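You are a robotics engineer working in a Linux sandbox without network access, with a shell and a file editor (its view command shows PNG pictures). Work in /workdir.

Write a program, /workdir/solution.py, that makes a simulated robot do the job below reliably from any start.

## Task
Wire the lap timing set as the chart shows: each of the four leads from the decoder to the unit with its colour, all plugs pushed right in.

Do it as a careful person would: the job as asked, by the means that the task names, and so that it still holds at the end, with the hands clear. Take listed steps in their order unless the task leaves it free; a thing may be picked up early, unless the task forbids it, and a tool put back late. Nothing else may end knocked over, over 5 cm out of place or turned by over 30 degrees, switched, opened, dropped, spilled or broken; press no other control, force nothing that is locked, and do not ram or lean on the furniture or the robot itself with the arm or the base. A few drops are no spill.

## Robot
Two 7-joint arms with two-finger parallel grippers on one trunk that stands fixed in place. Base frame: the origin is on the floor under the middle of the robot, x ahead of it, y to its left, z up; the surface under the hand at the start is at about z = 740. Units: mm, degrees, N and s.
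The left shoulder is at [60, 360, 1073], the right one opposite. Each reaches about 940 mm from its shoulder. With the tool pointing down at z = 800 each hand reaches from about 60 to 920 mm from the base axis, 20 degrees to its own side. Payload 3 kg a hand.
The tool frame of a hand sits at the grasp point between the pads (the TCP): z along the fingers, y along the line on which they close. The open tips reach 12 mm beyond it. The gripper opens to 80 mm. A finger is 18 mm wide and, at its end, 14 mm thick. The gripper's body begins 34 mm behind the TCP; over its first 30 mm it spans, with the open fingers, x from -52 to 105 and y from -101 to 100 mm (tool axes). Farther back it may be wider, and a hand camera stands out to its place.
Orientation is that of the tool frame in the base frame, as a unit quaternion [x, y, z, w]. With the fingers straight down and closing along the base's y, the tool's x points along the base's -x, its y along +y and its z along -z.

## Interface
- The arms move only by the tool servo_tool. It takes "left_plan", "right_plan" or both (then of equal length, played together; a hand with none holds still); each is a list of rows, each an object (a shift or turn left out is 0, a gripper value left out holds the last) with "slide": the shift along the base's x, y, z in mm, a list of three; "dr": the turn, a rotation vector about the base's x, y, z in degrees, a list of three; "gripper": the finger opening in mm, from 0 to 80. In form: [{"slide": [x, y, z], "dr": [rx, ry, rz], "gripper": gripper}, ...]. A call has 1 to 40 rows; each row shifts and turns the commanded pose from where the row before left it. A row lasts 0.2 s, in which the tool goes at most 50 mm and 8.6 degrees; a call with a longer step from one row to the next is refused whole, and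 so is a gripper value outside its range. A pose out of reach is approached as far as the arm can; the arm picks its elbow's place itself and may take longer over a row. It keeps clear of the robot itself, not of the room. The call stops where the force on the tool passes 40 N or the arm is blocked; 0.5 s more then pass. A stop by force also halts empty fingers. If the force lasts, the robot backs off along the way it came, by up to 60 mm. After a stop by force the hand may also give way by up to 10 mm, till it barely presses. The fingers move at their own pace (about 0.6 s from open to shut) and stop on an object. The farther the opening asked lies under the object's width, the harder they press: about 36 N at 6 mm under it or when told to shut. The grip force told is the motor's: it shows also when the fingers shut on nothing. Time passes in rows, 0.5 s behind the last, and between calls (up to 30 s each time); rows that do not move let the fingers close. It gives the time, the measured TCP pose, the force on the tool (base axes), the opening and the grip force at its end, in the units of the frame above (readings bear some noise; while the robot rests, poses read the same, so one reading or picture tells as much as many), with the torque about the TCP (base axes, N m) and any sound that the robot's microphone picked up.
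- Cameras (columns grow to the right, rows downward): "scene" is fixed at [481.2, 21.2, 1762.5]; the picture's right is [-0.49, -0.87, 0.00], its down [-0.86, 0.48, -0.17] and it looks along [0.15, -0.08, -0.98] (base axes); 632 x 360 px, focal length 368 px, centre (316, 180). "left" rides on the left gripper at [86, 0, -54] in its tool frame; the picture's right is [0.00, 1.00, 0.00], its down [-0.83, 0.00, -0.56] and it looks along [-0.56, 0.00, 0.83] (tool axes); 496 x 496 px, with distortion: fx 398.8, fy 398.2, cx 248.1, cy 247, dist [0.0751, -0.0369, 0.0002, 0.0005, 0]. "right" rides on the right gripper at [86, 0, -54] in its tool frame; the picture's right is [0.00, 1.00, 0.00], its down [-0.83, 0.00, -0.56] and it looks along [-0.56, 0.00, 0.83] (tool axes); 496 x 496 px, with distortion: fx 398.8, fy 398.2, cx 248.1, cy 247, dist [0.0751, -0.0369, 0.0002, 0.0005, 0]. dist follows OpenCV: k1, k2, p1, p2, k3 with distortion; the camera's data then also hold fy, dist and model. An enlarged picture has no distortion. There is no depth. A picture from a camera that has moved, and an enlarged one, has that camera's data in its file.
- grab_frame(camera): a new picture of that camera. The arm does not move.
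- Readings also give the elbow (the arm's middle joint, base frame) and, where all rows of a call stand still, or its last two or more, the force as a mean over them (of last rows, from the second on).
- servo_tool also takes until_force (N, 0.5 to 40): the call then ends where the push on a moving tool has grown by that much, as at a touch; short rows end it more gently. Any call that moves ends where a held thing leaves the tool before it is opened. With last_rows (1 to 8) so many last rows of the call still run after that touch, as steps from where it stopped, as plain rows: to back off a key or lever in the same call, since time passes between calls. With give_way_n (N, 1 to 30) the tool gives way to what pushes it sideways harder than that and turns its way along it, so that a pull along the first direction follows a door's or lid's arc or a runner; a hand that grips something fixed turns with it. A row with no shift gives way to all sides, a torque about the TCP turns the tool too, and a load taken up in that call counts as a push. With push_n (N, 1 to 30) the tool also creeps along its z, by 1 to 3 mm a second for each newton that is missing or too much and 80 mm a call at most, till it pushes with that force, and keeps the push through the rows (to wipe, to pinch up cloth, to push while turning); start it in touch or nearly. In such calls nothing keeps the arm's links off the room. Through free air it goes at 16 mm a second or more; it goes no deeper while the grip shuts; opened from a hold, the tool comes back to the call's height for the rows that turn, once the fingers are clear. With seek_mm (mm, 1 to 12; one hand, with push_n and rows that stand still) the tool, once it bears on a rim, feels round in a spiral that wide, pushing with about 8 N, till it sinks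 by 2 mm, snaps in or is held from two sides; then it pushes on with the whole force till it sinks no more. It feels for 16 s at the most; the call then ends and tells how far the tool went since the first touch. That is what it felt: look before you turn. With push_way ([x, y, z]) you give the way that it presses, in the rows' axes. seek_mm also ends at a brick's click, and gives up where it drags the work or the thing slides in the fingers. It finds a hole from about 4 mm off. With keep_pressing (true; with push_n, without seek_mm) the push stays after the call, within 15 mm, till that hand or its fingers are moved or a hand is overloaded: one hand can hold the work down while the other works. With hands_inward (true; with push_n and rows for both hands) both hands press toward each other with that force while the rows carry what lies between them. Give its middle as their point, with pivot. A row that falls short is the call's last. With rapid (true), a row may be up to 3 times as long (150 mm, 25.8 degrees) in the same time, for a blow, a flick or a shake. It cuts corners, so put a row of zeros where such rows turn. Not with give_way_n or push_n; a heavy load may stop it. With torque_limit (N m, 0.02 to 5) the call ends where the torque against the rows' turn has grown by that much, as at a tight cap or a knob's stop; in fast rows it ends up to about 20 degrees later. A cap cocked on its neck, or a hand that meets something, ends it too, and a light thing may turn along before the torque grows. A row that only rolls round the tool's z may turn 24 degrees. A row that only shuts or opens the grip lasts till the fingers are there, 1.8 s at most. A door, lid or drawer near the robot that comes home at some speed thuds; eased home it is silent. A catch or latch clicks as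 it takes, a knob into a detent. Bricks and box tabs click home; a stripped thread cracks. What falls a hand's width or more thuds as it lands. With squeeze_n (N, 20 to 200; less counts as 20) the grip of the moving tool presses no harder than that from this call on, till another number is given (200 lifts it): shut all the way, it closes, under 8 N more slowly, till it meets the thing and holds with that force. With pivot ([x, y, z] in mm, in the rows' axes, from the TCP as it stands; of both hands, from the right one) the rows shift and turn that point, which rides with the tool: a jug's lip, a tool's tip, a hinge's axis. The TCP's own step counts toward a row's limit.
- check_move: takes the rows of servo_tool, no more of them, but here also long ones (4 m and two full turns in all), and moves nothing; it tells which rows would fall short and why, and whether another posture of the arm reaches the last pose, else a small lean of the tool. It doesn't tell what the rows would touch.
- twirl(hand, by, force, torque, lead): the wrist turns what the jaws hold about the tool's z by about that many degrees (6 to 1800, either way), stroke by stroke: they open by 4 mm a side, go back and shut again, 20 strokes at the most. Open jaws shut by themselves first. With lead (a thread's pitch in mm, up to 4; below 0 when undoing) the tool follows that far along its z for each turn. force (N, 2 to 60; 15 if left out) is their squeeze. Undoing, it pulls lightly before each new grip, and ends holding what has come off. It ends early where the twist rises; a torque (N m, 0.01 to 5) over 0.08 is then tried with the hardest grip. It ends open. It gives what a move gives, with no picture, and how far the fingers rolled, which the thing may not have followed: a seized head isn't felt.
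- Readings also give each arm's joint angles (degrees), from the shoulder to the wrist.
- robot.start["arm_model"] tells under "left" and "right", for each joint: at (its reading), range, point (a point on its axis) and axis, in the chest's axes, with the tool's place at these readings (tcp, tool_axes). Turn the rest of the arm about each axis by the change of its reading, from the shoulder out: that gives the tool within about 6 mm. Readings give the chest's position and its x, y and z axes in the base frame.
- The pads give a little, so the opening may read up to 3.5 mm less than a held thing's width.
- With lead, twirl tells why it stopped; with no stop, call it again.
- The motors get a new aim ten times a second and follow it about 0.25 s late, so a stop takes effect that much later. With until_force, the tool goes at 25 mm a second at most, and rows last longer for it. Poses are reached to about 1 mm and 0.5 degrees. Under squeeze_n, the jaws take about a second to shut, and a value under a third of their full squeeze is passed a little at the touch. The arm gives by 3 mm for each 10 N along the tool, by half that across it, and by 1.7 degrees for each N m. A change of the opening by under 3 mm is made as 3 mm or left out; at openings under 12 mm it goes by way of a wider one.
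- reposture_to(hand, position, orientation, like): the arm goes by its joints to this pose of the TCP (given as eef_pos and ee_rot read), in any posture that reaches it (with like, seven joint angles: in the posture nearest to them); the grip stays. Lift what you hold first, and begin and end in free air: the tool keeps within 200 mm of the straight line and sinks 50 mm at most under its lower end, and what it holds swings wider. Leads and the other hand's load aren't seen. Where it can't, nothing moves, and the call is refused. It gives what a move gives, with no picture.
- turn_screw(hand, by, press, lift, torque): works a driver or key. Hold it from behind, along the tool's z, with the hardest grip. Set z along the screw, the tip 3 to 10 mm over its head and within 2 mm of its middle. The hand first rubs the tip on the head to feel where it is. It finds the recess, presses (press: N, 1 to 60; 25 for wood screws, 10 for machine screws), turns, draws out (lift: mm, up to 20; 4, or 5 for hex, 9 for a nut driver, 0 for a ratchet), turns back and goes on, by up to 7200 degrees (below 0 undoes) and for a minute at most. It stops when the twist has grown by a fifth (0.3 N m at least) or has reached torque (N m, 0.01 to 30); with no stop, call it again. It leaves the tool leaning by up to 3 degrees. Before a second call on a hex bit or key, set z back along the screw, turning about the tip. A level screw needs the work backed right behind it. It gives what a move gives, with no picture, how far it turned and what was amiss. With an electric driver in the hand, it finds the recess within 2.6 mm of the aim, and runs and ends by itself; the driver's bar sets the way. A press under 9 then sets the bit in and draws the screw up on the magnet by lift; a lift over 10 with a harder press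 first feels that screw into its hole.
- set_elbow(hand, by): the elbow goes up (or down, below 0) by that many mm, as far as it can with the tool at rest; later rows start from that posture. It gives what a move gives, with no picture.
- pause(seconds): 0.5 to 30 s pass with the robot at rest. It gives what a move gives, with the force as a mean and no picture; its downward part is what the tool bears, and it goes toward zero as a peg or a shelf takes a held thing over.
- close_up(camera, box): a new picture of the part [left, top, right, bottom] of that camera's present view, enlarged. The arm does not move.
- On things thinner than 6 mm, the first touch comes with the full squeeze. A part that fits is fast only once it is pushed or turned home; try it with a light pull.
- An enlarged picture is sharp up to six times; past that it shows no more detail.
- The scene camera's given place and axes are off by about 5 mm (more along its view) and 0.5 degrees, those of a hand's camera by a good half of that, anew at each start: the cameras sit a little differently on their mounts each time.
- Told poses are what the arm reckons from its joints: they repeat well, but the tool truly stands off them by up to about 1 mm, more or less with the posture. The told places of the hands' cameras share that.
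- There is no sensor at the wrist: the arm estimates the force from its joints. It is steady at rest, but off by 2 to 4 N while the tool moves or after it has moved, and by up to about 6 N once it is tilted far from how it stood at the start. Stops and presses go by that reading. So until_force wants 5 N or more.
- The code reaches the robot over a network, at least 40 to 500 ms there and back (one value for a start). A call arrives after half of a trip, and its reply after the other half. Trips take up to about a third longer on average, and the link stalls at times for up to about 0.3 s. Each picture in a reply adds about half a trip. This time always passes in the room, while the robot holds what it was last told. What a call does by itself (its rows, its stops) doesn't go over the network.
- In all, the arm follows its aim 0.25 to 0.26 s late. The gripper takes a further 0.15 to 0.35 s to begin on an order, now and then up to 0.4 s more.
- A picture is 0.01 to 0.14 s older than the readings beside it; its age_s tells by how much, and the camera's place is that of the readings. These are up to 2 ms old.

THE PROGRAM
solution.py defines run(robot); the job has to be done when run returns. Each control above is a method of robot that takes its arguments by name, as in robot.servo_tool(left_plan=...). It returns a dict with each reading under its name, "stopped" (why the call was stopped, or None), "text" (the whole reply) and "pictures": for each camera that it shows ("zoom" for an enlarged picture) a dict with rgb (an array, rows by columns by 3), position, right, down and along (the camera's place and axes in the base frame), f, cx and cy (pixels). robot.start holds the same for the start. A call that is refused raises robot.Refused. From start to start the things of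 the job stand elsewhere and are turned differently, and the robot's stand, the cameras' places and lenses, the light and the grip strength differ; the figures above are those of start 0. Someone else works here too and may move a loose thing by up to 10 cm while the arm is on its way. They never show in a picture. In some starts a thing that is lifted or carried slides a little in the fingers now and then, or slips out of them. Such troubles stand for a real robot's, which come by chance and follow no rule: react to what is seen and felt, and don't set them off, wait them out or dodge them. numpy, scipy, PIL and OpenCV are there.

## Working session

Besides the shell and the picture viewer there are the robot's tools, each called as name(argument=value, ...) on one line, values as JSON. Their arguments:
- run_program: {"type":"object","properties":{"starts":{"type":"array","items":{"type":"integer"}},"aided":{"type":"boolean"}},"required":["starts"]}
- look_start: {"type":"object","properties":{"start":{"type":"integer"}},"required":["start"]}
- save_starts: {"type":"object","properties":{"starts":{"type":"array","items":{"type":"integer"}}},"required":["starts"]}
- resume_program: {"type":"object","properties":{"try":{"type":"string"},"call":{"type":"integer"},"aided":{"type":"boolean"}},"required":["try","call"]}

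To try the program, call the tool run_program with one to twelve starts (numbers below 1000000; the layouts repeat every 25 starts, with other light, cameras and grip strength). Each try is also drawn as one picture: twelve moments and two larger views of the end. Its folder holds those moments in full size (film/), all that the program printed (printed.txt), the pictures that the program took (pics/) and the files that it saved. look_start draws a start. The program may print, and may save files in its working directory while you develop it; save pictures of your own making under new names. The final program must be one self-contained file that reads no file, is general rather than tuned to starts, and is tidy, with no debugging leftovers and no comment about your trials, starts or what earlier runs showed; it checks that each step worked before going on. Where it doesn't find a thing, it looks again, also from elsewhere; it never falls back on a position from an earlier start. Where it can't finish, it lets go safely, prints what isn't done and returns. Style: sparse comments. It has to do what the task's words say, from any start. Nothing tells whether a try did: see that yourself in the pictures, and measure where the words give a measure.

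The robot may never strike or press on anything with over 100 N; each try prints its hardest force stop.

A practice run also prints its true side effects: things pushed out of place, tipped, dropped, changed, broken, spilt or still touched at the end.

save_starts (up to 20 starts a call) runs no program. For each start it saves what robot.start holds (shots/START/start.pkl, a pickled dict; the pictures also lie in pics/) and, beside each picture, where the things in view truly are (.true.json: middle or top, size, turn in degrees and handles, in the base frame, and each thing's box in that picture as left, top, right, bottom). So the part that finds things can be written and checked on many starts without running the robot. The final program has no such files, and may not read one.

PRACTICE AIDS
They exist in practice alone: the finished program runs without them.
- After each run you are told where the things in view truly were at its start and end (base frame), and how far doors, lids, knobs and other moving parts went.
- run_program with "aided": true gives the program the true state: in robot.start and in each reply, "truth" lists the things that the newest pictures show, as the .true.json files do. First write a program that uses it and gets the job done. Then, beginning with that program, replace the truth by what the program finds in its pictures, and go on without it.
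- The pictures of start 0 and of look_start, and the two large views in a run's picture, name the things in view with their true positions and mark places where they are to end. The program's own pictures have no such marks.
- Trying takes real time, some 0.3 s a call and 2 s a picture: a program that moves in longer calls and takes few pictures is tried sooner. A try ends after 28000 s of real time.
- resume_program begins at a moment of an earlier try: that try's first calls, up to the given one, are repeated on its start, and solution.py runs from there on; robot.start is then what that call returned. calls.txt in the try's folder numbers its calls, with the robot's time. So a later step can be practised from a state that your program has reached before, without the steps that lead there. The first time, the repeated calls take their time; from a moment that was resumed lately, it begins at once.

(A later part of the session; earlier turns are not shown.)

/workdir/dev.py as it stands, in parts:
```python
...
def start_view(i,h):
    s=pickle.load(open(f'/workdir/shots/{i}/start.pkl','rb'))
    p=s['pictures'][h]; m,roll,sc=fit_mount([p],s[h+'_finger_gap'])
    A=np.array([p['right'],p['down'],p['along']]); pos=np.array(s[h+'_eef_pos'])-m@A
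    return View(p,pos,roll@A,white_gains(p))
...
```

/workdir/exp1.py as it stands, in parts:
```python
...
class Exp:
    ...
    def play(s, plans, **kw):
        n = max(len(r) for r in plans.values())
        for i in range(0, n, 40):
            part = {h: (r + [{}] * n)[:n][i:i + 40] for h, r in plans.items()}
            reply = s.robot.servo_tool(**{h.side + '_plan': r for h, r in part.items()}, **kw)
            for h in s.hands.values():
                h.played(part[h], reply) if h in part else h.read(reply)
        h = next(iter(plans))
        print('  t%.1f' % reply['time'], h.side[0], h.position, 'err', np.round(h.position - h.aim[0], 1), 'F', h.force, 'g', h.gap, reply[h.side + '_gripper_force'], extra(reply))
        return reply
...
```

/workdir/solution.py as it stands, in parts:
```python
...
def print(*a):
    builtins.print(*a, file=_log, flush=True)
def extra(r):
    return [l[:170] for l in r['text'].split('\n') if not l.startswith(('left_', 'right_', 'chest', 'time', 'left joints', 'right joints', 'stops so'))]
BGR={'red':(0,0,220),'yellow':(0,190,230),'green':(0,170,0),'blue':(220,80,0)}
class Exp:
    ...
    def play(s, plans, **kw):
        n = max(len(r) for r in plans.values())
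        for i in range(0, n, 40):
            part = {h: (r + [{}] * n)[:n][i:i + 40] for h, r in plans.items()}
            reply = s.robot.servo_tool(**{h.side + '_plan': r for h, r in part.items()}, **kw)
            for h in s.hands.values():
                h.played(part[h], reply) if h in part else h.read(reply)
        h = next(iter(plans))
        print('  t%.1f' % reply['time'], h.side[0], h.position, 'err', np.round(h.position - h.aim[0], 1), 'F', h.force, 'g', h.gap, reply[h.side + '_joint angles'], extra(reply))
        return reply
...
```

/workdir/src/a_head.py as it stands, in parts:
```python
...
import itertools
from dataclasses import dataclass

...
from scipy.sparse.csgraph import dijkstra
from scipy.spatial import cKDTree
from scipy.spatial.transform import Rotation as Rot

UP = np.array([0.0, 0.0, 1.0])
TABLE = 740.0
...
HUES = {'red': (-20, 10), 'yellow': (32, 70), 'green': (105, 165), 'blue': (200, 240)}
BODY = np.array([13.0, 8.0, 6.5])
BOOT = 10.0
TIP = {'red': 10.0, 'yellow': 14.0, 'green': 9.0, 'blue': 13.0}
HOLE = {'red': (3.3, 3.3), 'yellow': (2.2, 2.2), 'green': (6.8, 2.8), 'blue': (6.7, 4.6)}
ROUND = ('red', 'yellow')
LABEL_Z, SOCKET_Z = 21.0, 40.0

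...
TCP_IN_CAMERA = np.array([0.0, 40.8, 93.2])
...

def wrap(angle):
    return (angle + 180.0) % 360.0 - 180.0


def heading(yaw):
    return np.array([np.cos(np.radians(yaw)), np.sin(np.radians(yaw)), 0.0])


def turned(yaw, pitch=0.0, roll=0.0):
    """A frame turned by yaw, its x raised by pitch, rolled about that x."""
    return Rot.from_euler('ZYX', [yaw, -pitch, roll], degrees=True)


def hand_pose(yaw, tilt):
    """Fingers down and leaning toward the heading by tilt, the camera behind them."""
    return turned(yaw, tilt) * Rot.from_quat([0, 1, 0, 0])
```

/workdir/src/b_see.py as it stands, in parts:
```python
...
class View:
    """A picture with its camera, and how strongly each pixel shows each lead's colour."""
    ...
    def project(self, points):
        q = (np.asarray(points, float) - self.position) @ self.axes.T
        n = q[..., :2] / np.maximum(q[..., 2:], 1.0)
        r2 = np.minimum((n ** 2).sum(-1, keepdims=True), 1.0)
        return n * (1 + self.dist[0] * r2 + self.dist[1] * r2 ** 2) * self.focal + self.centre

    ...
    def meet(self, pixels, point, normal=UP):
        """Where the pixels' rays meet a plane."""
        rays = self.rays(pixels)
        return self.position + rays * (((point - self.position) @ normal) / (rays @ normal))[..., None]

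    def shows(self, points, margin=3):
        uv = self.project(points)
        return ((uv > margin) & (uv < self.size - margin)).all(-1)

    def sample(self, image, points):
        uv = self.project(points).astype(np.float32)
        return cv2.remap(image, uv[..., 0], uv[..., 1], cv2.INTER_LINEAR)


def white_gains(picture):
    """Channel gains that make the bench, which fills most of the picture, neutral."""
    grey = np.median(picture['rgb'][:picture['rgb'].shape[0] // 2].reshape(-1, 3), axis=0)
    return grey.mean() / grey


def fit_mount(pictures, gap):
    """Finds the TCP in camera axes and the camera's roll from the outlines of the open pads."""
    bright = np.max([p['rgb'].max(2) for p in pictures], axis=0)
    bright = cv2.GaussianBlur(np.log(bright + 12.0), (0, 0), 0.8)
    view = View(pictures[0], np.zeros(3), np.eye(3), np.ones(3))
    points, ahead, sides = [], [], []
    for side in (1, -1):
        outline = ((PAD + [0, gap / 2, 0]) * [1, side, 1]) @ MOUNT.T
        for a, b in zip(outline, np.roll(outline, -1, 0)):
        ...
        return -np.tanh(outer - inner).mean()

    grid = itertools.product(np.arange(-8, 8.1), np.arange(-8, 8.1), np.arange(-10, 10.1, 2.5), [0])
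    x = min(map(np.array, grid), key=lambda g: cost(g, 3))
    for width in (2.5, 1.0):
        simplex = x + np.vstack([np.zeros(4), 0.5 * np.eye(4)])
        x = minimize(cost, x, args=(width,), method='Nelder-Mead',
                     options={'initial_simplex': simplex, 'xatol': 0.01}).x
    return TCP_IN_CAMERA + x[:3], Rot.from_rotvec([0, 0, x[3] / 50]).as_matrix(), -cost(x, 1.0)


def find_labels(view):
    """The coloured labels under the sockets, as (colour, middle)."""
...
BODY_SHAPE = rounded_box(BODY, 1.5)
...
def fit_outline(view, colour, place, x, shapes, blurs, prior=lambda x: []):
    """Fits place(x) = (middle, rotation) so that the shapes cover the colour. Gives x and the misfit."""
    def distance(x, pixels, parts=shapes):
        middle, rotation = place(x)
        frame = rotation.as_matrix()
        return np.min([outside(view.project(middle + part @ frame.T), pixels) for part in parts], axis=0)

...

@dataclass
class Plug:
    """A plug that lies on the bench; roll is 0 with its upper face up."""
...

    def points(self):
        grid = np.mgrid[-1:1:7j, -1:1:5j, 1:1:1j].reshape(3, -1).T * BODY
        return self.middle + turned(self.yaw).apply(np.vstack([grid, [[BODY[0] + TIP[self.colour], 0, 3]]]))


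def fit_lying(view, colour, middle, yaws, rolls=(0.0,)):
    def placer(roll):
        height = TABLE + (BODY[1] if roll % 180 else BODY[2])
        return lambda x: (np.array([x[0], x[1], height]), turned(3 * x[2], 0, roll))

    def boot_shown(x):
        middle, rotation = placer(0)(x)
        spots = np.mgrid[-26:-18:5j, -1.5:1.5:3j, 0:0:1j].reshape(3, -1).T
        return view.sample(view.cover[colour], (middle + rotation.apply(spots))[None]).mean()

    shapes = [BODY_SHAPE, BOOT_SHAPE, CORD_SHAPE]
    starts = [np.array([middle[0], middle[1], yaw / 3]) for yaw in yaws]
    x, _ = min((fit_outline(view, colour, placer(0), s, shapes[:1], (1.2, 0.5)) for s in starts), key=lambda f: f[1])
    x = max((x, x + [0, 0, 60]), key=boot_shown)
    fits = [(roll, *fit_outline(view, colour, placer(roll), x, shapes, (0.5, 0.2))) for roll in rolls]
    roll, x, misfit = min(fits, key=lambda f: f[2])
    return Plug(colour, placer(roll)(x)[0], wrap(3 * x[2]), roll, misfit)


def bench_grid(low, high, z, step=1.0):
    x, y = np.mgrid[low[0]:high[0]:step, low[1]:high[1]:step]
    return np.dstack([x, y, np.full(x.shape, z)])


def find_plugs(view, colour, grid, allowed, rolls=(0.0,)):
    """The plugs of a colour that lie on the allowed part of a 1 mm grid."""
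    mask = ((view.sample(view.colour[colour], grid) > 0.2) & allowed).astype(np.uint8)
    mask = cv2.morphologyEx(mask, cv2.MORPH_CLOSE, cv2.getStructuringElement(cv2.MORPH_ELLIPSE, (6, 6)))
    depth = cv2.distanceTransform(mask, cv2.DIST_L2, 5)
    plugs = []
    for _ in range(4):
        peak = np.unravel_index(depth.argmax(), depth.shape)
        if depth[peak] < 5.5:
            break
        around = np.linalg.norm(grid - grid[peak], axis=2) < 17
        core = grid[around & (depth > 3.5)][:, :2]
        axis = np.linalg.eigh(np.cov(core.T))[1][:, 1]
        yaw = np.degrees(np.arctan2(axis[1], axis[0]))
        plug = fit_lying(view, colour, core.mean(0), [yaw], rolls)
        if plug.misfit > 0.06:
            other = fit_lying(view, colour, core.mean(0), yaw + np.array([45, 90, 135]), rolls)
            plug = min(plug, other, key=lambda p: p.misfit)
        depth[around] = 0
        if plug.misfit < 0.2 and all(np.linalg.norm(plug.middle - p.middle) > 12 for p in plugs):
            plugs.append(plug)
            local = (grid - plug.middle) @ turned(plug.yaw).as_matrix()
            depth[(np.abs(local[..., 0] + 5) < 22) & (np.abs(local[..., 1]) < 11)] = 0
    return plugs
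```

View /workdir/v/a.png

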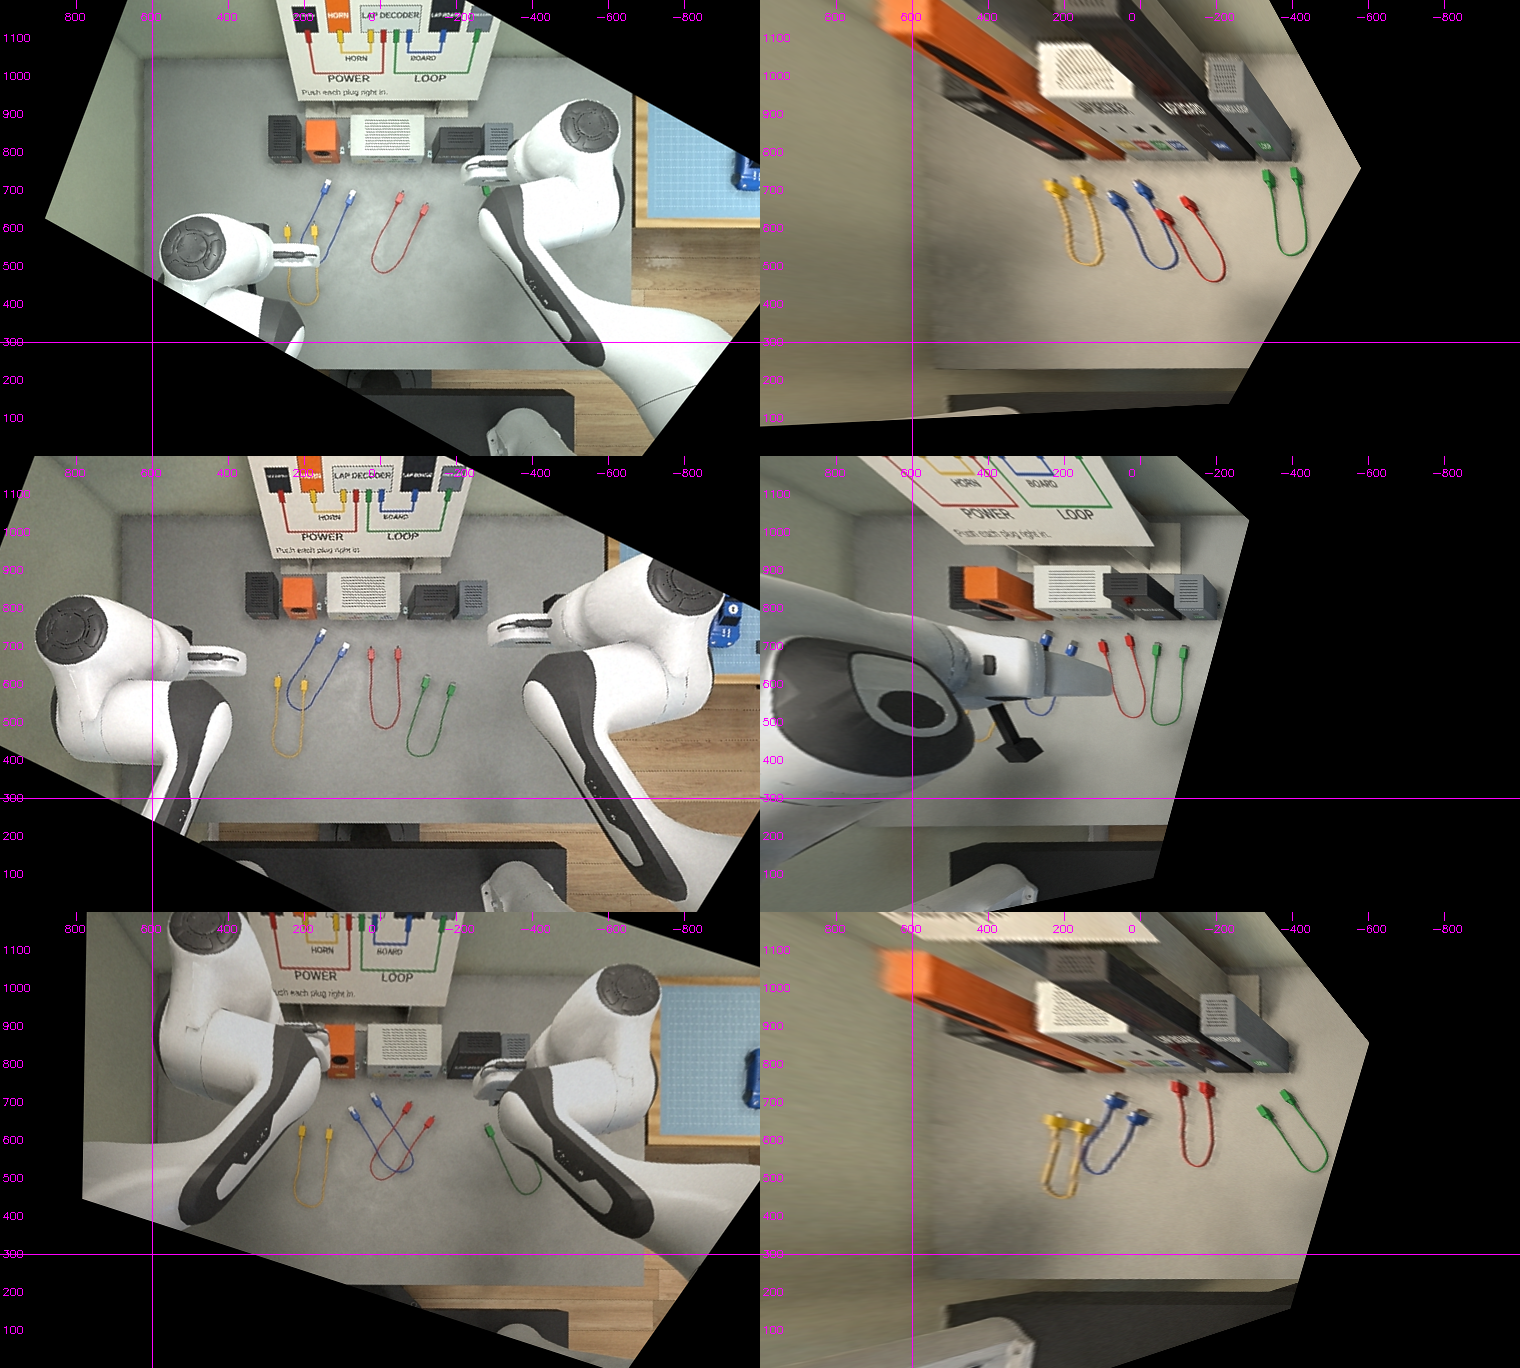

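```bash
cd /workdir; cat > src/c_map.py <<'E'
def resampled(line, step):
    run = np.r_[0, np.cumsum(np.linalg.norm(np.diff(line, axis=0), axis=1))]
    at = np.linspace(0, run[-1], max(2, round(run[-1] / step) + 1))
    return np.column_stack([np.interp(at, run, line[:, k]) for k in range(line.shape[1])])


class Map:
    """The bench from above, in cells of 2 mm: where each colour shows."""
    CELL = 2.0

    def __init__(self, views, low, high):
        self.low = np.array(low[:2], float)
        self.grid = bench_grid(low, high, TABLE + 3, self.CELL)
        far = [np.where(v.shows(self.grid), np.abs(self.grid[..., 1] - v.position[1]), np.inf) for v in views]
        near = [np.isfinite(f) & (f <= np.min(far, axis=0) + 24) for f in far]
        self.shown, self.distance = {}, {}
        for colour in HUES:
            strength = np.max([v.sample(v.colour[colour], self.grid) * n for v, n in zip(views, near)], axis=0)
            shown = cv2.morphologyEx(strength, cv2.MORPH_TOPHAT, np.ones((17, 17))) > 0.16
            _, parts, stats, _ = cv2.connectedComponentsWithStats(np.uint8(shown))
            self.shown[colour] = shown & (stats[parts, cv2.CC_STAT_AREA] >= 6)
            free = cv2.distanceTransform(np.uint8(~self.shown[colour]), cv2.DIST_L2, 5)
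            self.distance[colour] = np.minimum(free, 500) * self.CELL

    def cells(self, points):
        cells = np.round((np.asarray(points)[..., :2] - self.low) / self.CELL).astype(int)
        return tuple(np.moveaxis(np.clip(cells, 0, np.array(self.grid.shape[:2]) - 1), -1, 0))

    def room(self, points, colours):
        """How far the points lie from anything of these colours."""
        cells = self.cells(points)
        return np.min([self.distance[c][cells] for c in colours], axis=0)

    def trace(self, colour, start, end):
        """The cord between two places, as points CORD_STEP apart."""
        depth = cv2.distanceTransform(np.uint8(self.shown[colour]), cv2.DIST_L2, 3)
        crossed = cv2.dilate(np.uint8(sum(self.shown.values())), np.ones((3, 3)))
        cost = np.where(depth > 0, 1 + 0.5 / np.maximum(depth, 1), np.where(crossed, 6.0, 30.0))
        index = np.arange(cost.size).reshape(cost.shape)
        pairs = [(index[:-1], index[1:], 1.0), (index[:, :-1], index[:, 1:], 1.0),
                 (index[:-1, :-1], index[1:, 1:], 1.41), (index[:-1, 1:], index[1:, :-1], 1.41)]
        a, b = (np.concatenate([pair[k].ravel() for pair in pairs]) for k in (0, 1))
        length = np.concatenate([np.full(pair[0].size, pair[2]) for pair in pairs])
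        graph = csr_matrix((length * (cost.flat[a] + cost.flat[b]), (a, b)), shape=(cost.size,) * 2)
        ends = [index[self.cells(start)], index[self.cells(end)]]
        costs, before = dijkstra(graph, False, ends, True)
        places = self.grid.reshape(-1, 3)

        def way(k, cell):
            cells = [cell]
            while before[k, cells[-1]] >= 0:
                cells.append(before[k, cells[-1]])
            return cells

        path = way(1, ends[0])
        if len(path) * self.CELL < 0.7 * CORD:
            # A short cut over another lead: go by way of the farthest bit of this colour.
            spread = sum(np.linalg.norm(places - places[e], axis=1) for e in ends)
            via = np.argmax(spread * (self.shown[colour].ravel() & (costs.sum(0) < 4 * CORD)))
            path = way(0, via)[::-1] + way(1, via)
        return resampled(gaussian_filter1d(places[path], 2, axis=0, mode='nearest'), CORD_STEP)

    def hidden_by(self, colour, cord):
        """For each other colour, how many mm of this cord it covers."""
        fine = resampled(cord, 1.0)
        hidden = self.room(fine, [colour]) > 0
        return {c: int((hidden & (self.room(fine, [c]) == 0)).sum()) for c in others(colour)}


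E
python - <<'E'
s=open('/workdir/src/a_head.py').read()
s=s.replace("from scipy.spatial import cKDTree\n","")
s=s.replace("from dataclasses import dataclass","from collections import Counter\nfrom dataclasses import dataclass, field")
s=s.replace("LABEL_Z, SOCKET_Z = 21.0, 40.0","""CORD, CORD_STEP = 372.0, 4.0
LABEL_Z, SOCKET_Z = 21.0, 40.0
DECODER = (94.0, 70.0)
UNITS = {'red': (43.0, 70.0), 'yellow': (37.0, 115.0), 'green': (43.0, 70.0), 'blue': (48.0, 125.0)}""")
s=s.replace("def wrap(angle):","""class Mishap(Exception):
    \"\"\"A step didn't work out.\"\"\"


def others(colour):
    return [c for c in HUES if c != colour]


def norm(vector):
    return np.linalg.norm(vector, axis=-1)


def level(point, z):
    return np.array([point[0], point[1], z])


def bearing(vector):
    return np.degrees(np.arctan2(vector[1], vector[0]))


def wrap(angle):""")
open('/workdir/src/a_head.py','w').write(s)
E
cat > src/e_arm.py <<'E'
# ---------------------------------------------------------------- moving

ROW_S = 0.2
FAST, BRISK, SLOW, CREEP = 230.0, 150.0, 70.0, 15.0
SIDES = {'left': 1, 'right': -1}


def hand_shape(gap):
    """Points on the gripper, its camera and the wrist, in the tool frame."""
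    fingers = [[x, side * (gap / 2 + y), z] for z, thick in ((12, 9), (3, 12), (-6, 14), (-20, 20), (-34, 26))
               for x in (-9, 9) for y in (0, thick / 2, thick) for side in (1, -1)]
    body = [[side * x, y, z] for x, z in ((16, -35), (21, -50), (21, -75), (21, -100))
            for y in np.linspace(-101, 101, 21) for side in (1, -1)]
    blocks = [[x, y, z] for x, z in ((-29, -45), (-52, -45), (-52, -82), (96, -47), (76, -61), (109, -67))
              for y in np.linspace(-21, 21, 5)]
    wrist = [[*(48 * heading(a)[:2]), z] for a in range(0, 360, 30) for z in (-105, -150, -210)]
    return np.array(fingers + body + blocks + wrist, float)


def clearance(boxes, position, rotation, gap):
    """The least distance from the hand to the boxes, each (middle, half size, yaw)."""
    points = position + rotation.apply(hand_shape(gap))
    least = np.inf
    for middle, half, yaw in boxes:
        beyond = np.abs((points - middle) @ np.array([heading(yaw), heading(yaw + 90), UP]).T) - half
        least = min(least, (norm(np.maximum(beyond, 0)) + np.minimum(beyond.max(1), 0)).min())
    return least


class Hand:
    """One arm with its camera."""

    def __init__(self, robot, side):
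        self.robot, self.side, self.sign = robot, side, SIDES[side]
        self.read(robot.start)
        self.shoulder = np.add(robot.start['chest position'], robot.start['arm_model'][side]['point'][0])
        self.tcp_in_camera, self.roll, self.gains = TCP_IN_CAMERA, np.eye(3), np.ones(3)

    def read(self, reply):
        self.position = np.array(reply[f'{self.side}_eef_pos'], float)
        self.rotation = Rot.from_quat(reply[f'{self.side}_ee_rot'])
        self.force = np.array(reply[f'{self.side}_wrist_force'], float)
        self.gap = float(reply[f'{self.side}_finger_gap'])

    def strain(self, position, rotation):
        """0 for an easy pose, 1 at the edge of what the arm can do with its elbow up."""
        upper, fore = 326.6, 392.8
        axis = rotation.apply(UP)
        flange = position - 207 * axis - self.shoulder
        lean = np.arctan2(axis @ heading(bearing(flange)), -axis[2])
        wrist = np.array([norm(flange[:2]) - 88 * np.cos(lean), flange[2] - 88 * np.sin(lean)])
        span = norm(wrist)
        opening = np.arccos(np.clip((fore ** 2 + span ** 2 - upper ** 2) / (2 * fore * span), -1, 1))
        bend = 78 + bearing(wrist) - np.degrees(opening + lean)
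        across = -self.sign * bearing(flange)
        return max(0, (380 - span) / 120, (span - 540) / 150, -bend / 25, (across - 35) / 25)

    def rows(self, path, grip=None):
        """Rows from where the hand is through the path's (position, rotation, speed) points."""
        rows, position, rotation = [], self.position, self.rotation
        for goal, goal_rotation, speed in path:
            shift, turn = goal - position, (goal_rotation * rotation.inv()).as_rotvec(degrees=True)
            count = int(max(1, np.ceil(norm(shift) / (speed * ROW_S)), np.ceil(norm(turn) / 8.4)))
            rows += [{'slide': (shift / count).tolist(), 'dr': (turn / count).tolist()} for _ in range(count)]
            position, rotation = goal, goal_rotation
        if grip is not None:
            rows = rows or [{}]
            rows[0]['gripper'] = float(grip)
        return rows

    def view(self, picture):
        axes = np.array([picture['right'], picture['down'], picture['along']], float)
        return View(picture, self.position - self.tcp_in_camera @ axes, self.roll @ axes, self.gains)

    def picture(self):
        return self.robot.grab_frame(camera=self.side)['pictures'][self.side]

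    def look(self):
        return self.view(self.picture())

    def look_between_fingers(self):
        whole = self.robot.start['pictures'][self.side]
        left = int(whole['cx'] + whole['f'] * self.tcp_in_camera[0] / self.tcp_in_camera[2]) - 95
        bottom = whole['rgb'].shape[0]
        reply = self.robot.close_up(camera=self.side, box=[left, bottom - 190, left + 190, bottom])
        return self.view(reply['pictures']['zoom'])


E
cat > src/f_plan.py <<'E'
# ---------------------------------------------------------------- planning

GRASP_GAP = 27.0
TOW_LENGTH = 185.0


@dataclass
class Lead:
    """A lead as last seen: its sockets and its loose plugs, each from left to right."""
    colour: str
    sockets: list
    plugs: list
    cord: np.ndarray = None
    under: set = field(default_factory=set)

    def empty_sockets(self):
        return [s for s in self.sockets if not s.filled]

    def would_cover(self, points):
        """Whether plugs at these places would lie under this lead once it is wired."""
        left, right = (s.point for s in self.sockets)
        span, off = norm(left - right), np.asarray(points) - (left + right) / 2
        return (off[..., 0] / (258 - 0.31 * span)) ** 4 + (off[..., 1] / (span / 2 + 45)) ** 4 < 1


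@dataclass
class Grasp:
    """The hand's pose on a plug; back is how far the TCP stands behind the plug's front face."""
    hand: Hand
    position: np.ndarray
    yaw: float
    tilt: float
    back: float
    cost: float


@dataclass
class Tow:
    """Taking a lead by its cord at point, and laying it down with that point at end."""
    colour: str
    hand: Hand
    point: np.ndarray
    yaw: float
    axis: float
    end: np.ndarray
    end_axis: float
    leg: float


class Scene:
    """The leads and sockets at one moment, and what can be done with them."""

    def __init__(self, hands, sockets, leads, bench):
        self.hands, self.sockets, self.leads, self.map = hands, sockets, leads, bench
        self.centre = np.mean([s.point for s in sockets if s.on_decoder], axis=0)

    def boxes(self, without=None):
        """What the hand must keep clear of."""
        housings = [(self.centre, *DECODER)] + [(s.point, *UNITS[s.colour]) for s in self.sockets if not s.on_decoder]
        yaw = self.sockets[0].yaw
        boxes = [(level(p + 60 * heading(yaw), TABLE), [60, half, high], yaw) for p, half, high in housings]
        boxes += [(level(s.point - 17 * s.inward, TABLE), [17, BODY[1], SOCKET_Z + BODY[2]], yaw)
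                  for s in self.sockets if s.filled and s is not without]
        return boxes + [(p.middle, BODY, p.yaw) for lead in self.leads.values() for p in lead.plugs
                        if p is not without]

    def grasp(self, plug, socket, hands=None, seen=None):
        """The best grasp that can also put the plug home, or None. seen is a closer look at the plug."""
        boxes, seen = self.boxes(without=plug), seen or plug
        tall = not socket.on_decoder and UNITS[socket.colour][1] > DECODER[1]
        tilt, back = (30.0, 24.0) if tall else (24.0, 20.0)
        home = socket.point - back * socket.inward + 9 * UP
        found = []
        for hand, offset in itertools.product(hands or self.hands, (0, 10, -10, 20, -20)):
            yaw = seen.yaw + offset
            rotation = hand_pose(yaw, tilt)
            position = level(seen.middle + (BODY[0] - back) * heading(seen.yaw), TABLE + 16)
            strain = max(hand.strain(position, rotation), hand.strain(home, hand_pose(socket.yaw, tilt)))
            if strain <= 1 and -95 < -hand.sign * yaw < 150:
                room = clearance(boxes, position, rotation, GRASP_GAP + abs(offset) / 4)
                if room > (2.5 if seen is plug else 1.0):
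                    cost = strain + abs(offset) / 20 + max(0, 9 - room) / 6
                    found.append(Grasp(hand, position, yaw, tilt, back, cost))
        return min(found, key=lambda g: g.cost, default=None)

    def first_move(self, lead):
        """The plug and socket to join next, such that the lead's legs don't cross."""
        if len(lead.plugs) == 1:
            return lead.plugs[0], min(lead.empty_sockets(), key=lambda s: norm(s.point - lead.plugs[0].middle))

        def cost(k):
            plug, other, socket = lead.plugs[k], lead.plugs[1 - k], lead.sockets[k]
            crossing = max(0, 35 - (socket.point[1] - other.middle[1]) * (1 - 2 * k))
            return abs(socket.point[1] - plug.middle[1]) + 10 * crossing

        k = min((0, 1), key=cost)
        return lead.plugs[k], lead.sockets[k]

    def ready(self, lead):
        """Whether both plugs can be taken, the second even after the first has swung it round."""
        if len(lead.plugs) < 2:
            return True
        plug, socket = self.first_move(lead)
        other = lead.plugs[lead.plugs[0] is plug]
        swung = abs(socket.point[1] - plug.middle[1]) > 70
        if swung and other.middle[0] > self.centre[0] - 120 or norm(socket.point - other.middle) > CORD + 75:
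            return False
        return bool(self.grasp(plug, socket) and (swung or self.grasp(other, lead.sockets[lead.plugs[0] is plug])))

    def blockers(self, lead):
        """The loose leads that lie on this one or would end up under it, the uppermost first."""
        loose = {c: other for c, other in self.leads.items() if other is not lead and len(other.plugs) == 2}
        found = {c for c, other in loose.items()
                 if c in lead.under or any(lead.would_cover(p.middle) for p in other.plugs)}
        for _ in range(2):
            found |= {c for blocker in found for c in loose[blocker].under if c in loose}
        return sorted((loose[c] for c in sorted(found)), key=lambda other: len(other.under))

    def tow(self, lead, aside):
        """How to lay a loose lead on a free spot: aside from the other leads' sockets, or ready for its own."""
        cord, rest = lead.cord, others(lead.colour)
        along = np.arange(len(cord)) * CORD_STEP
        legs = np.minimum(along, along[-1] - along)
        tangents = np.gradient(gaussian_filter1d(cord, 1.5, axis=0, mode='nearest'), axis=0)
        score = legs + 12 * np.minimum(self.map.room(cord, rest), 18) - 99 * (self.map.room(cord, [lead.colour]) > 0)
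        ends, axes, costs = self.spots(lead, aside)
        boxes = self.boxes()
        for i in np.argsort(-score)[:40]:
            axis = bearing((cord[0] + cord[-1]) / 2 - cord[i])
            found = []
            for hand, flip in itertools.product(self.hands, (0, 180)):
                yaw = wrap(bearing(tangents[i]) + flip)
                position, rotation = level(cord[i], TABLE + 13), hand_pose(yaw, 0)
                strain = max(hand.strain(position + z * UP, rotation) for z in (0, 100))
                if strain > 1 or not -60 < -hand.sign * yaw < 165 or clearance(boxes, position, rotation, 20) < 3:
                    continue
                shifts = ends - cord[i]
                total = costs + 0.05 * norm(shifts) + 0.3 * np.maximum(shifts[:, 0] + 0.7 * np.abs(shifts[:, 1]), 0)
                for k in np.argsort(total)[:600]:
                    end_yaw = yaw + wrap(axes[k] - axis)
                    end_strain = hand.strain(ends[k] + 50 * UP, hand_pose(end_yaw, 0))
                    if end_strain <= 1 and -60 < -hand.sign * end_yaw < 165:
                        tow = Tow(lead.colour, hand, cord[i], yaw, axis, ends[k], axes[k], legs[i])
                        found.append((total[k] + 20 * max(strain, end_strain), tow))
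                        break
            if found:
                return min(found, key=lambda f: f[0])[1]
        return None

    def spots(self, lead, aside):
        """Places and directions for a towed lead's bend, with how bad each is."""
        depth, side, axes = np.mgrid[-454:-310:16, -500:441:15, -30:31:15].reshape(3, -1)
        ends = level(self.centre, TABLE + 3) + np.c_[depth, side, 0 * depth]
        ahead, left = (np.array([heading(a + turn) for a in axes]) for turn in (0, 90))
        outline = np.array([(0, 0, 18)] + [(s, k * 36, 22 + 16 * (s > 150)) for s in range(25, 216, 19) for k in (1, -1)])
        points = ends[:, None] + outline[:, :1] * ahead[:, None] + outline[:, 1:2] * left[:, None]
        crowding = np.maximum(outline[:, 2] - self.map.room(points, others(lead.colour)), 0)
        plugs = ends[:, None] + (TOW_LENGTH + 12) * ahead[:, None] + np.array([[45], [-45]]) * left[:, None]
        costs = 8 * crowding.max(1) + 0.5 * crowding.sum(1) + 0.5 * np.abs(axes)
        for other in self.leads.values():
            if other is not lead and other.empty_sockets():
                costs += (400 if aside else 0) * other.would_cover(plugs).any(1)
        middle = plugs.mean(1)
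        costs += 0.4 * np.abs(middle[:, 1] - np.mean([s.point[1] for s in lead.sockets]))
        return ends, axes, costs + 0.3 * np.abs(middle[:, 0] - self.centre[0] + 150)

    def resting_place(self, plug, socket, anchor, least):
        """A free spot near the plug where it could be grasped; anchor is the lead's other end."""
        shifts = np.mgrid[-150:31:10, -100:101:10, 0:1].reshape(3, -1).T
        shifts = shifts[norm(shifts) >= least]
        rest, goals = others(plug.colour), level(plug.middle, TABLE + BODY[2]) + shifts
        way = goals[:, None] - np.linspace(0, 1, 8)[:, None] * shifts[:, None]
        cost = (norm(shifts) + 6 * np.maximum(36 - self.map.room(goals, rest), 0)
                + 2 * np.maximum(12 - self.map.room(way, rest), 0).sum(1)
                + 9 * np.maximum(norm(goals - anchor) - CORD, 0) + 9 * np.maximum(55 - norm(goals - anchor), 0))
        for goal in goals[np.argsort(cost)]:
            grasp = self.grasp(plug, socket, seen=Plug(plug.colour, goal + [15, 0, 0], plug.yaw, 0, 0))
            if grasp and grasp.cost < 0.9:
                return goal
        return goals[cost.argmin()]


E
cat > src/g_job.py <<'E'
# ---------------------------------------------------------------- the job

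HOVER_Z, CARRY_Z = TABLE + 140, TABLE + 105
MAX_STEPS = 45


class Job:
    def __init__(self, robot):
        self.robot = robot
        self.hands = [Hand(robot, side) for side in SIDES]
        self.sockets, self.scene = [], None
        self.centre = np.array([760.0, 0.0, TABLE + SOCKET_Z])
        self.tries = Counter()
        self.heard = ''

    # Moving

    def play(self, plans, **options):
        """Plays each hand's rows. A stop that wasn't asked for is a mishap."""
        count = max(map(len, plans.values()))
        self.heard = ''
        for first in range(0, count, 40):
            parts = {f'{hand.side}_plan': (rows + [{}] * count)[:count][first:first + 40]
                     for hand, rows in plans.items()}
            try:
                reply = self.robot.servo_tool(**parts, **options)
            except self.robot.Refused as refusal:
                raise Mishap(f'a move was refused: {refusal}') from None
            for hand in self.hands:
                hand.read(reply)
            self.heard += ' '.join(line for line in reply['text'].splitlines() if line.startswith('heard'))
            log_reply(self, plans, reply)  #dbg
            if 'pop' in self.heard:
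                for socket in self.sockets:
                    socket.home = False
            if reply['stopped'] or 'out of reach' in reply['text']:
                if options:
                    return True
                raise Mishap(reply['stopped'] or 'a pose was out of reach')
        return False

    def move(self, hand, path, grip=None, **options):
        return self.play({hand: hand.rows(path, grip)}, **options)

    def shift(self, hand, by, speed=SLOW, grip=None, **options):
        return self.move(hand, [(hand.position + by, hand.rotation, speed)], grip, **options)

    def settle(self, hand, position, rotation, within=0.6):
        for _ in range(2):
            if norm(hand.position - position) > within:
                self.move(hand, [(position, rotation, SLOW)])

    def way_up(self, hand):
        """The path that takes a low hand clear of the bench and the units."""
        if hand.position[2] > CARRY_Z:
            return []
        away = np.array([np.clip(self.centre[0] - 150 - hand.position[0], -15, 50), 0, 0])
        return [(hand.position + 0.3 * away + 25 * UP, hand.rotation, 100), (level(hand.position + away, HOVER_Z), hand.rotation, FAST)]

    def reach(self, hand, position, rotation, grip):
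        """Brings one hand over the bench, and the other out of its way."""
        other = self.hands[hand is self.hands[0]]
        aside = (np.array([500, self.centre[1] + 390 * other.sign, TABLE + 380]), hand_pose(0, -10), FAST)
        away, rows = other.rows(self.way_up(other) + [aside]), hand.rows(self.way_up(hand) + [(position, rotation, FAST)], grip)
        wait = 3 if (position[1] - self.centre[1]) * hand.sign < 0 else 0
        self.play({hand: [{}] * wait + rows, other: away})
        self.settle(hand, position, rotation, 6)

    def spread(self, x, y, apart, height, tilt):
        """Puts the open hands side by side over the bench."""
        goals = {hand: np.array([x, y + apart * hand.sign, TABLE + height]) for hand in self.hands}
        plans = {hand: hand.rows(self.way_up(hand) + [(goal, hand_pose(0, tilt), FAST)]) for hand, goal in goals.items()}
        longest = max(map(len, plans.values()))
        for hand, rows in plans.items():
            rows[min(5, len(rows) - 1)]['gripper'] = 80.0
            rows[:0] = [{}] * (longest - len(rows))
        self.play(plans)

    # Looking

    def find_sockets(self):
        """Calibrates the hand cameras, and places each socket over its label."""
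        labels = []
        for y, tilt in ((0, 10), (60, 5), (-100, 5), (0, 0)):
            self.spread(560, y, 170, 220, tilt)
            for hand in self.hands:
                picture = hand.picture()
                if not labels or hand.tcp_in_camera is TCP_IN_CAMERA:
                    hand.gains = white_gains(picture)
                    hand.tcp_in_camera, hand.roll = fit_mount([self.robot.start['pictures'][hand.side], picture], hand.gap)
                labels.append(find_labels(hand.view(picture)))
            self.sockets = sockets_from(labels)
            if self.sockets:
                self.centre = np.mean([s.point for s in self.sockets if s.on_decoder], axis=0)
                log('sockets', [(s.colour, s.point, s.on_decoder) for s in self.sockets], self.sockets[0].yaw, [h.tcp_in_camera for h in self.hands])  #dbg
                return
        raise Mishap('the eight sockets were not found')

    def survey(self):
        """Looks the bench over, from elsewhere too where a plug is missing."""
        for x, apart, height, tilt in ((500, 190, 410, -22), (570, 150, 330, -22), (480, 330, 420, -22)):
            self.spread(x, self.centre[1], apart, height, tilt)
            self.scene = read_scene(self.hands, self.sockets, [hand.look() for hand in self.hands])
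            log_scene(self)  #dbg
            if all(len(lead.plugs) == len(lead.empty_sockets()) for lead in self.scene.leads.values()):
                return

    # Towing a lead

    def tow(self, tow):
        hand, rotation = tow.hand, hand_pose(tow.yaw, 0)
        log('== tow', tow)  #dbg
        self.reach(hand, level(tow.point, TABLE + 110), rotation, 18)
        point = find_cord(hand.look(), tow.colour, tow.point, tow.yaw)
        if point is None:
            raise Mishap(f'the {tow.colour} cord has moved')
        grasp = level(point, TABLE + 13)
        self.move(hand, [(grasp + 30 * UP, rotation, BRISK), (grasp + 7 * UP, rotation, SLOW)])
        self.move(hand, [(grasp, rotation, CREEP)], until_force=6)
        self.move(hand, [], grip=0)
        if not 1 < hand.gap < 5.5:
            raise Mishap(f'the {tow.colour} cord was missed')

        def pose(foot, axis, share):
            """The hand's pose with the lead raised about its plugs by that share of the whole lift."""
            slope = np.radians(share * steepest)
            place = foot + length * ((1 - np.cos(slope)) * heading(axis) + np.sin(slope) * UP) + share * extra * UP
            return place, turned(axis, -0.8 * share * steepest) * turned(tow.axis).inv() * rotation, BRISK

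        shift, length = tow.end - point, tow.leg + 30
        dragged = shift[0] + 0.7 * abs(shift[1]) < 15
        steepest, extra = (45, 0) if dragged else (80, 35)
        end = level(tow.end, grasp[2] + 4)
        self.move(hand, [pose(grasp, tow.axis, s) for s in (0.5, 1)] + [pose(end + 15 * heading(tow.end_axis), tow.end_axis, 1)])
        if hand.gap < 1:
            raise Mishap(f'the {tow.colour} cord slipped out')
        self.move(hand, [pose(end + 15 * s * heading(tow.end_axis), tow.end_axis, s) for s in (0.75, 0.5, 0.25, 0)])
        self.move(hand, [], grip=20)

    # Sliding a plug along the bench

    def nudge(self, plug, socket):
        """Draws a plug that can't be grasped to a better spot, under the closed fingertips."""
        lead = self.scene.leads[plug.colour]
        goal = self.scene.resting_place(plug, socket, lead.far_end(plug), 30)
        boxes = self.scene.boxes(without=plug)
        poses = [(hand, hand_pose(yaw, tilt)) for hand in self.hands for yaw in (0, 30, -30) for tilt in (0, 20)]

        def tips(middle, rotation):
            return level(middle, TABLE + 2 * BODY[2]) - rotation.apply([0, 0, 12])

        def cost(hand, rotation):
            places = [tips(middle, rotation) for middle in (plug.middle, goal)]
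            return max(hand.strain(p, rotation) + max(0, 8 - clearance(boxes, p, rotation, 0)) / 4 for p in places)

        hand, rotation = min(poses, key=lambda pose: cost(*pose))
        log('== nudge', plug, goal, hand.side, cost(hand, rotation))  #dbg
        seen, _ = self.look_at(hand, plug, 0, 0)
        start = tips(seen.middle, rotation)
        self.move(hand, [(level(start, CARRY_Z), rotation, FAST), (start + 12 * UP, rotation, SLOW)])
        if not self.move(hand, [(start - 5 * UP, rotation, 10)], until_force=5):
            raise Mishap(f'the {plug.colour} plug was not felt')
        self.shift(hand, level(goal - seen.middle, 0), 50)

    # Plugging in

    def look_at(self, hand, plug, yaw, grip):
        """A close look at a loose plug: its pose, and a map of what lies around it."""
        self.reach(hand, level(plug.middle, HOVER_Z), hand_pose(yaw, -8), grip)
        view = hand.look()
        grid = bench_grid(plug.middle - 40, plug.middle + 40, TABLE + 10)
        found = find_plugs(view, plug.colour, grid, grid[..., 0] < self.centre[0] - 3, (0.0, 90.0))
        seen = min(found, key=lambda p: norm(p.middle - plug.middle), default=None)
        log('seen', seen)  #dbg
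        if seen is None or norm(seen.middle - plug.middle) > 15:
            raise Mishap(f'the {plug.colour} plug has moved')
        return seen, Map([view], plug.middle - 60, plug.middle + 60)

    def pick(self, plug, socket, grasp):
        """Takes the plug. Gives the grasp, and the plug's middle and rotation in the tool frame."""
        hand = grasp.hand
        seen, around = self.look_at(hand, plug, grasp.yaw, GRASP_GAP)
        grasp = self.scene.grasp(plug, socket, [hand], seen)
        if grasp is None:
            raise Mishap(f'there is no room to take the {plug.colour} plug')
        rotation, position = hand_pose(grasp.yaw, grasp.tilt), grasp.position
        pads = position + turned(grasp.yaw).apply(np.mgrid[-4:13:4, -22:23:4, 0:1].reshape(3, -1).T)
        if around.room(pads, others(plug.colour)).min() < 3:
            position = position + 3.5 * UP
        log('grasp', grasp, position)  #dbg
        self.move(hand, [(level(position, CARRY_Z), rotation, FAST), (position + 40 * UP, rotation, BRISK),
                         (position + 16 * UP, rotation, SLOW)], GRASP_GAP + abs(wrap(grasp.yaw - seen.yaw)) / 4)
        self.move(hand, [(position, rotation, 25)], until_force=6)
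        if hand.position[2] > TABLE + 23:
            raise Mishap(f'something is in the way of the {plug.colour} plug')
        self.move(hand, [], grip=0)
        width = 2 * (BODY[2] if seen.roll % 180 else BODY[1])
        if abs(hand.gap - width + 0.7) > 1.2:
            self.move(hand, [], grip=GRASP_GAP)
            raise Mishap(f'the {plug.colour} plug did not sit square in the fingers')
        middle = hand.rotation.inv().apply(seen.middle - hand.position) * [1, 0, 1]
        return Held(plug.colour, middle, hand.rotation.inv() * turned(grasp.yaw, 0, seen.roll), hand.gap, grasp.tilt)

    def seat(self, plug, socket, grasp):
        hand, lead = grasp.hand, self.scene.leads[plug.colour]
        log('== seat', plug, socket, socket.point, hand.side)  #dbg
        held = self.pick(plug, socket, grasp)
        rotation = hand_pose(socket.yaw, held.tilt)
        before = socket.point - 16 * socket.inward - rotation.apply(held.tip())
        look = before - 11.5 * UP
        slack = lead.far_end(plug) - hand.position
        lifted = level(hand.position + slack / norm(slack) * np.clip(norm(slack) - 0.8 * CORD, 0, 40), CARRY_Z)
        self.move(hand, [(hand.position + 12 * UP, hand.rotation, SLOW), (lifted, hand.rotation, BRISK),
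                         (level(before - 15 * socket.inward, CARRY_Z), rotation, BRISK),
                         (before + 10 * UP, rotation, BRISK), (look, rotation, SLOW)])
        if abs(hand.gap - held.gap) > 2:
            raise Mishap(f'the {plug.colour} plug slipped out')
        try:
            self.insert(hand, held, socket, rotation)
        except Mishap:
            if abs(hand.gap - held.gap) < 2:
                self.put_down(hand, plug, socket)
            raise

    def insert(self, hand, held, socket, rotation):
        view = hand.look_between_fingers()
        mouth, clear = fit_socket(view, socket)
        moved, misfit = refit_held(view, held, hand)
        log('held', moved, misfit, 'socket', mouth - socket.point, clear, 'pose', hand.position.tolist(), hand.rotation.as_quat().tolist())  #dbg
        if clear < 0.5:
            mouth = socket.point
        touch = mouth - rotation.apply(held.tip())
        self.move(hand, [(touch - 6 * socket.inward, rotation, SLOW)])
        self.settle(hand, touch - 6 * socket.inward, rotation)
        rest = hand.force @ socket.inward
        log('touch at', touch, 'home', touch[0] + TIP[held.colour])  #dbg
        for k in range(20):
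            stopped = self.shift(hand, (4 if k == 0 else 1.5) * socket.inward, until_force=38)
            if self.clicked() or stopped or rest - hand.force @ socket.inward > 26 or (hand.position - touch) @ socket.inward > TIP[held.colour] + 5:
                break
        if not self.clicked():
            self.shift(hand, -socket.inward * (rest - hand.force @ socket.inward) * 0.35)
            self.play({hand: [{}] * 3}, push_n=30, seek_mm=5, push_way=socket.inward.tolist())
        socket.home = self.clicked()
        depth = (hand.position - touch) @ socket.inward
        log('depth', depth, 'home', socket.home)  #dbg
        if not socket.home and depth < 0.6 * TIP[held.colour]:
            raise Mishap(f'the plug did not enter the {socket}')
        socket.filled = True
        self.let_go(hand, socket, rest)

    def clicked(self):
        return 'snap' in self.heard or 'click' in self.heard

    def let_go(self, hand, socket, rest):
        push = max(0.0, rest - hand.force @ socket.inward - 3)
        self.shift(hand, -0.3 * push * socket.inward, grip=25)
        self.move(hand, [], grip=25)

    def put_down(self, hand, plug, socket):
        """Lays the held plug on a free spot in front of its socket."""
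        lead = self.scene.leads[plug.colour]
        here = Plug(plug.colour, socket.point - 90 * socket.inward, socket.yaw, 0, 0)
        goal = self.scene.resting_place(here, socket, lead.far_end(plug), 0)
        log('put down', goal)  #dbg
        rotation = hand_pose(socket.yaw, 22)
        self.move(hand, [(hand.position - 25 * socket.inward, hand.rotation, SLOW),
                         (level(goal, TABLE + 65), rotation, SLOW), (level(goal, TABLE + 30), rotation, SLOW)])
        self.move(hand, [(level(goal, TABLE + 17), rotation, CREEP)], until_force=6)
        self.move(hand, [], grip=GRASP_GAP)

    def press_home(self, socket):
        """Takes a plug that sits in its socket by the boot, and pushes on its back."""
        rotation = hand_pose(socket.yaw, 24)
        behind = socket.point - (2 * BODY[0] + 21) * socket.inward + 7 * UP
        hand = min(self.hands, key=lambda h: h.strain(behind, rotation) - h.sign * socket.point[1] / 1000)
        log('== press', socket, hand.side)  #dbg
        self.reach(hand, level(behind, CARRY_Z + 5), rotation, 24)
        self.move(hand, [(behind + 15 * UP, rotation, BRISK)])
        self.move(hand, [(behind, rotation, SLOW)])
        self.move(hand, [], grip=0)
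        if not 2 < hand.gap < 10:
            raise Mishap(f'there is no plug to press at the {socket}')
        rest, snapped = hand.force @ socket.inward, False
        for _ in range(14):
            stopped = self.shift(hand, 2 * socket.inward, until_force=38)
            if self.clicked() or stopped or rest - hand.force @ socket.inward > 31:
                break
        socket.home = self.clicked() or (hand.position - behind) @ socket.inward > 4
        self.let_go(hand, socket, rest)

    # Deciding

    def allowed(self, task, limit):
        self.tries[task] += 1
        return self.tries[task] <= limit

    def step(self):
        """Does the next thing that the scene calls for. False if nothing is left that can be done."""
        scene = self.scene
        for socket in self.sockets:
            if socket.filled and not socket.home and self.allowed(('press', id(socket)), 4):
                self.press_home(socket)
                return True
        todo = [lead for lead in scene.leads.values() if lead.plugs and lead.empty_sockets()]
        if not todo:
            return False
        lead = min(todo, key=lambda c: (len(c.plugs), len(scene.blockers(c)) + (not scene.ready(c)),
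                                        -norm(c.sockets[0].point - c.sockets[1].point)))
        moves = [(blocker, True) for blocker in scene.blockers(lead) if len(lead.plugs) == 2 or blocker.colour in lead.under]
        if not scene.ready(lead):
            moves.append((lead, False))
        log('next', lead.colour, [(m.colour, a) for m, a in moves])  #dbg
        for loose, aside in moves:
            tow = scene.tow(loose, aside) if self.allowed(('tow', loose.colour), 4) else None
            if tow:
                self.tow(tow)
                return True
        plug, socket = scene.first_move(lead)
        grasp = scene.grasp(plug, socket)
        if grasp:
            self.seat(plug, socket, grasp)
        else:
            self.nudge(plug, socket)
        return True

    def release(self):
        for hand in self.hands:
            if hand.gap < 20:
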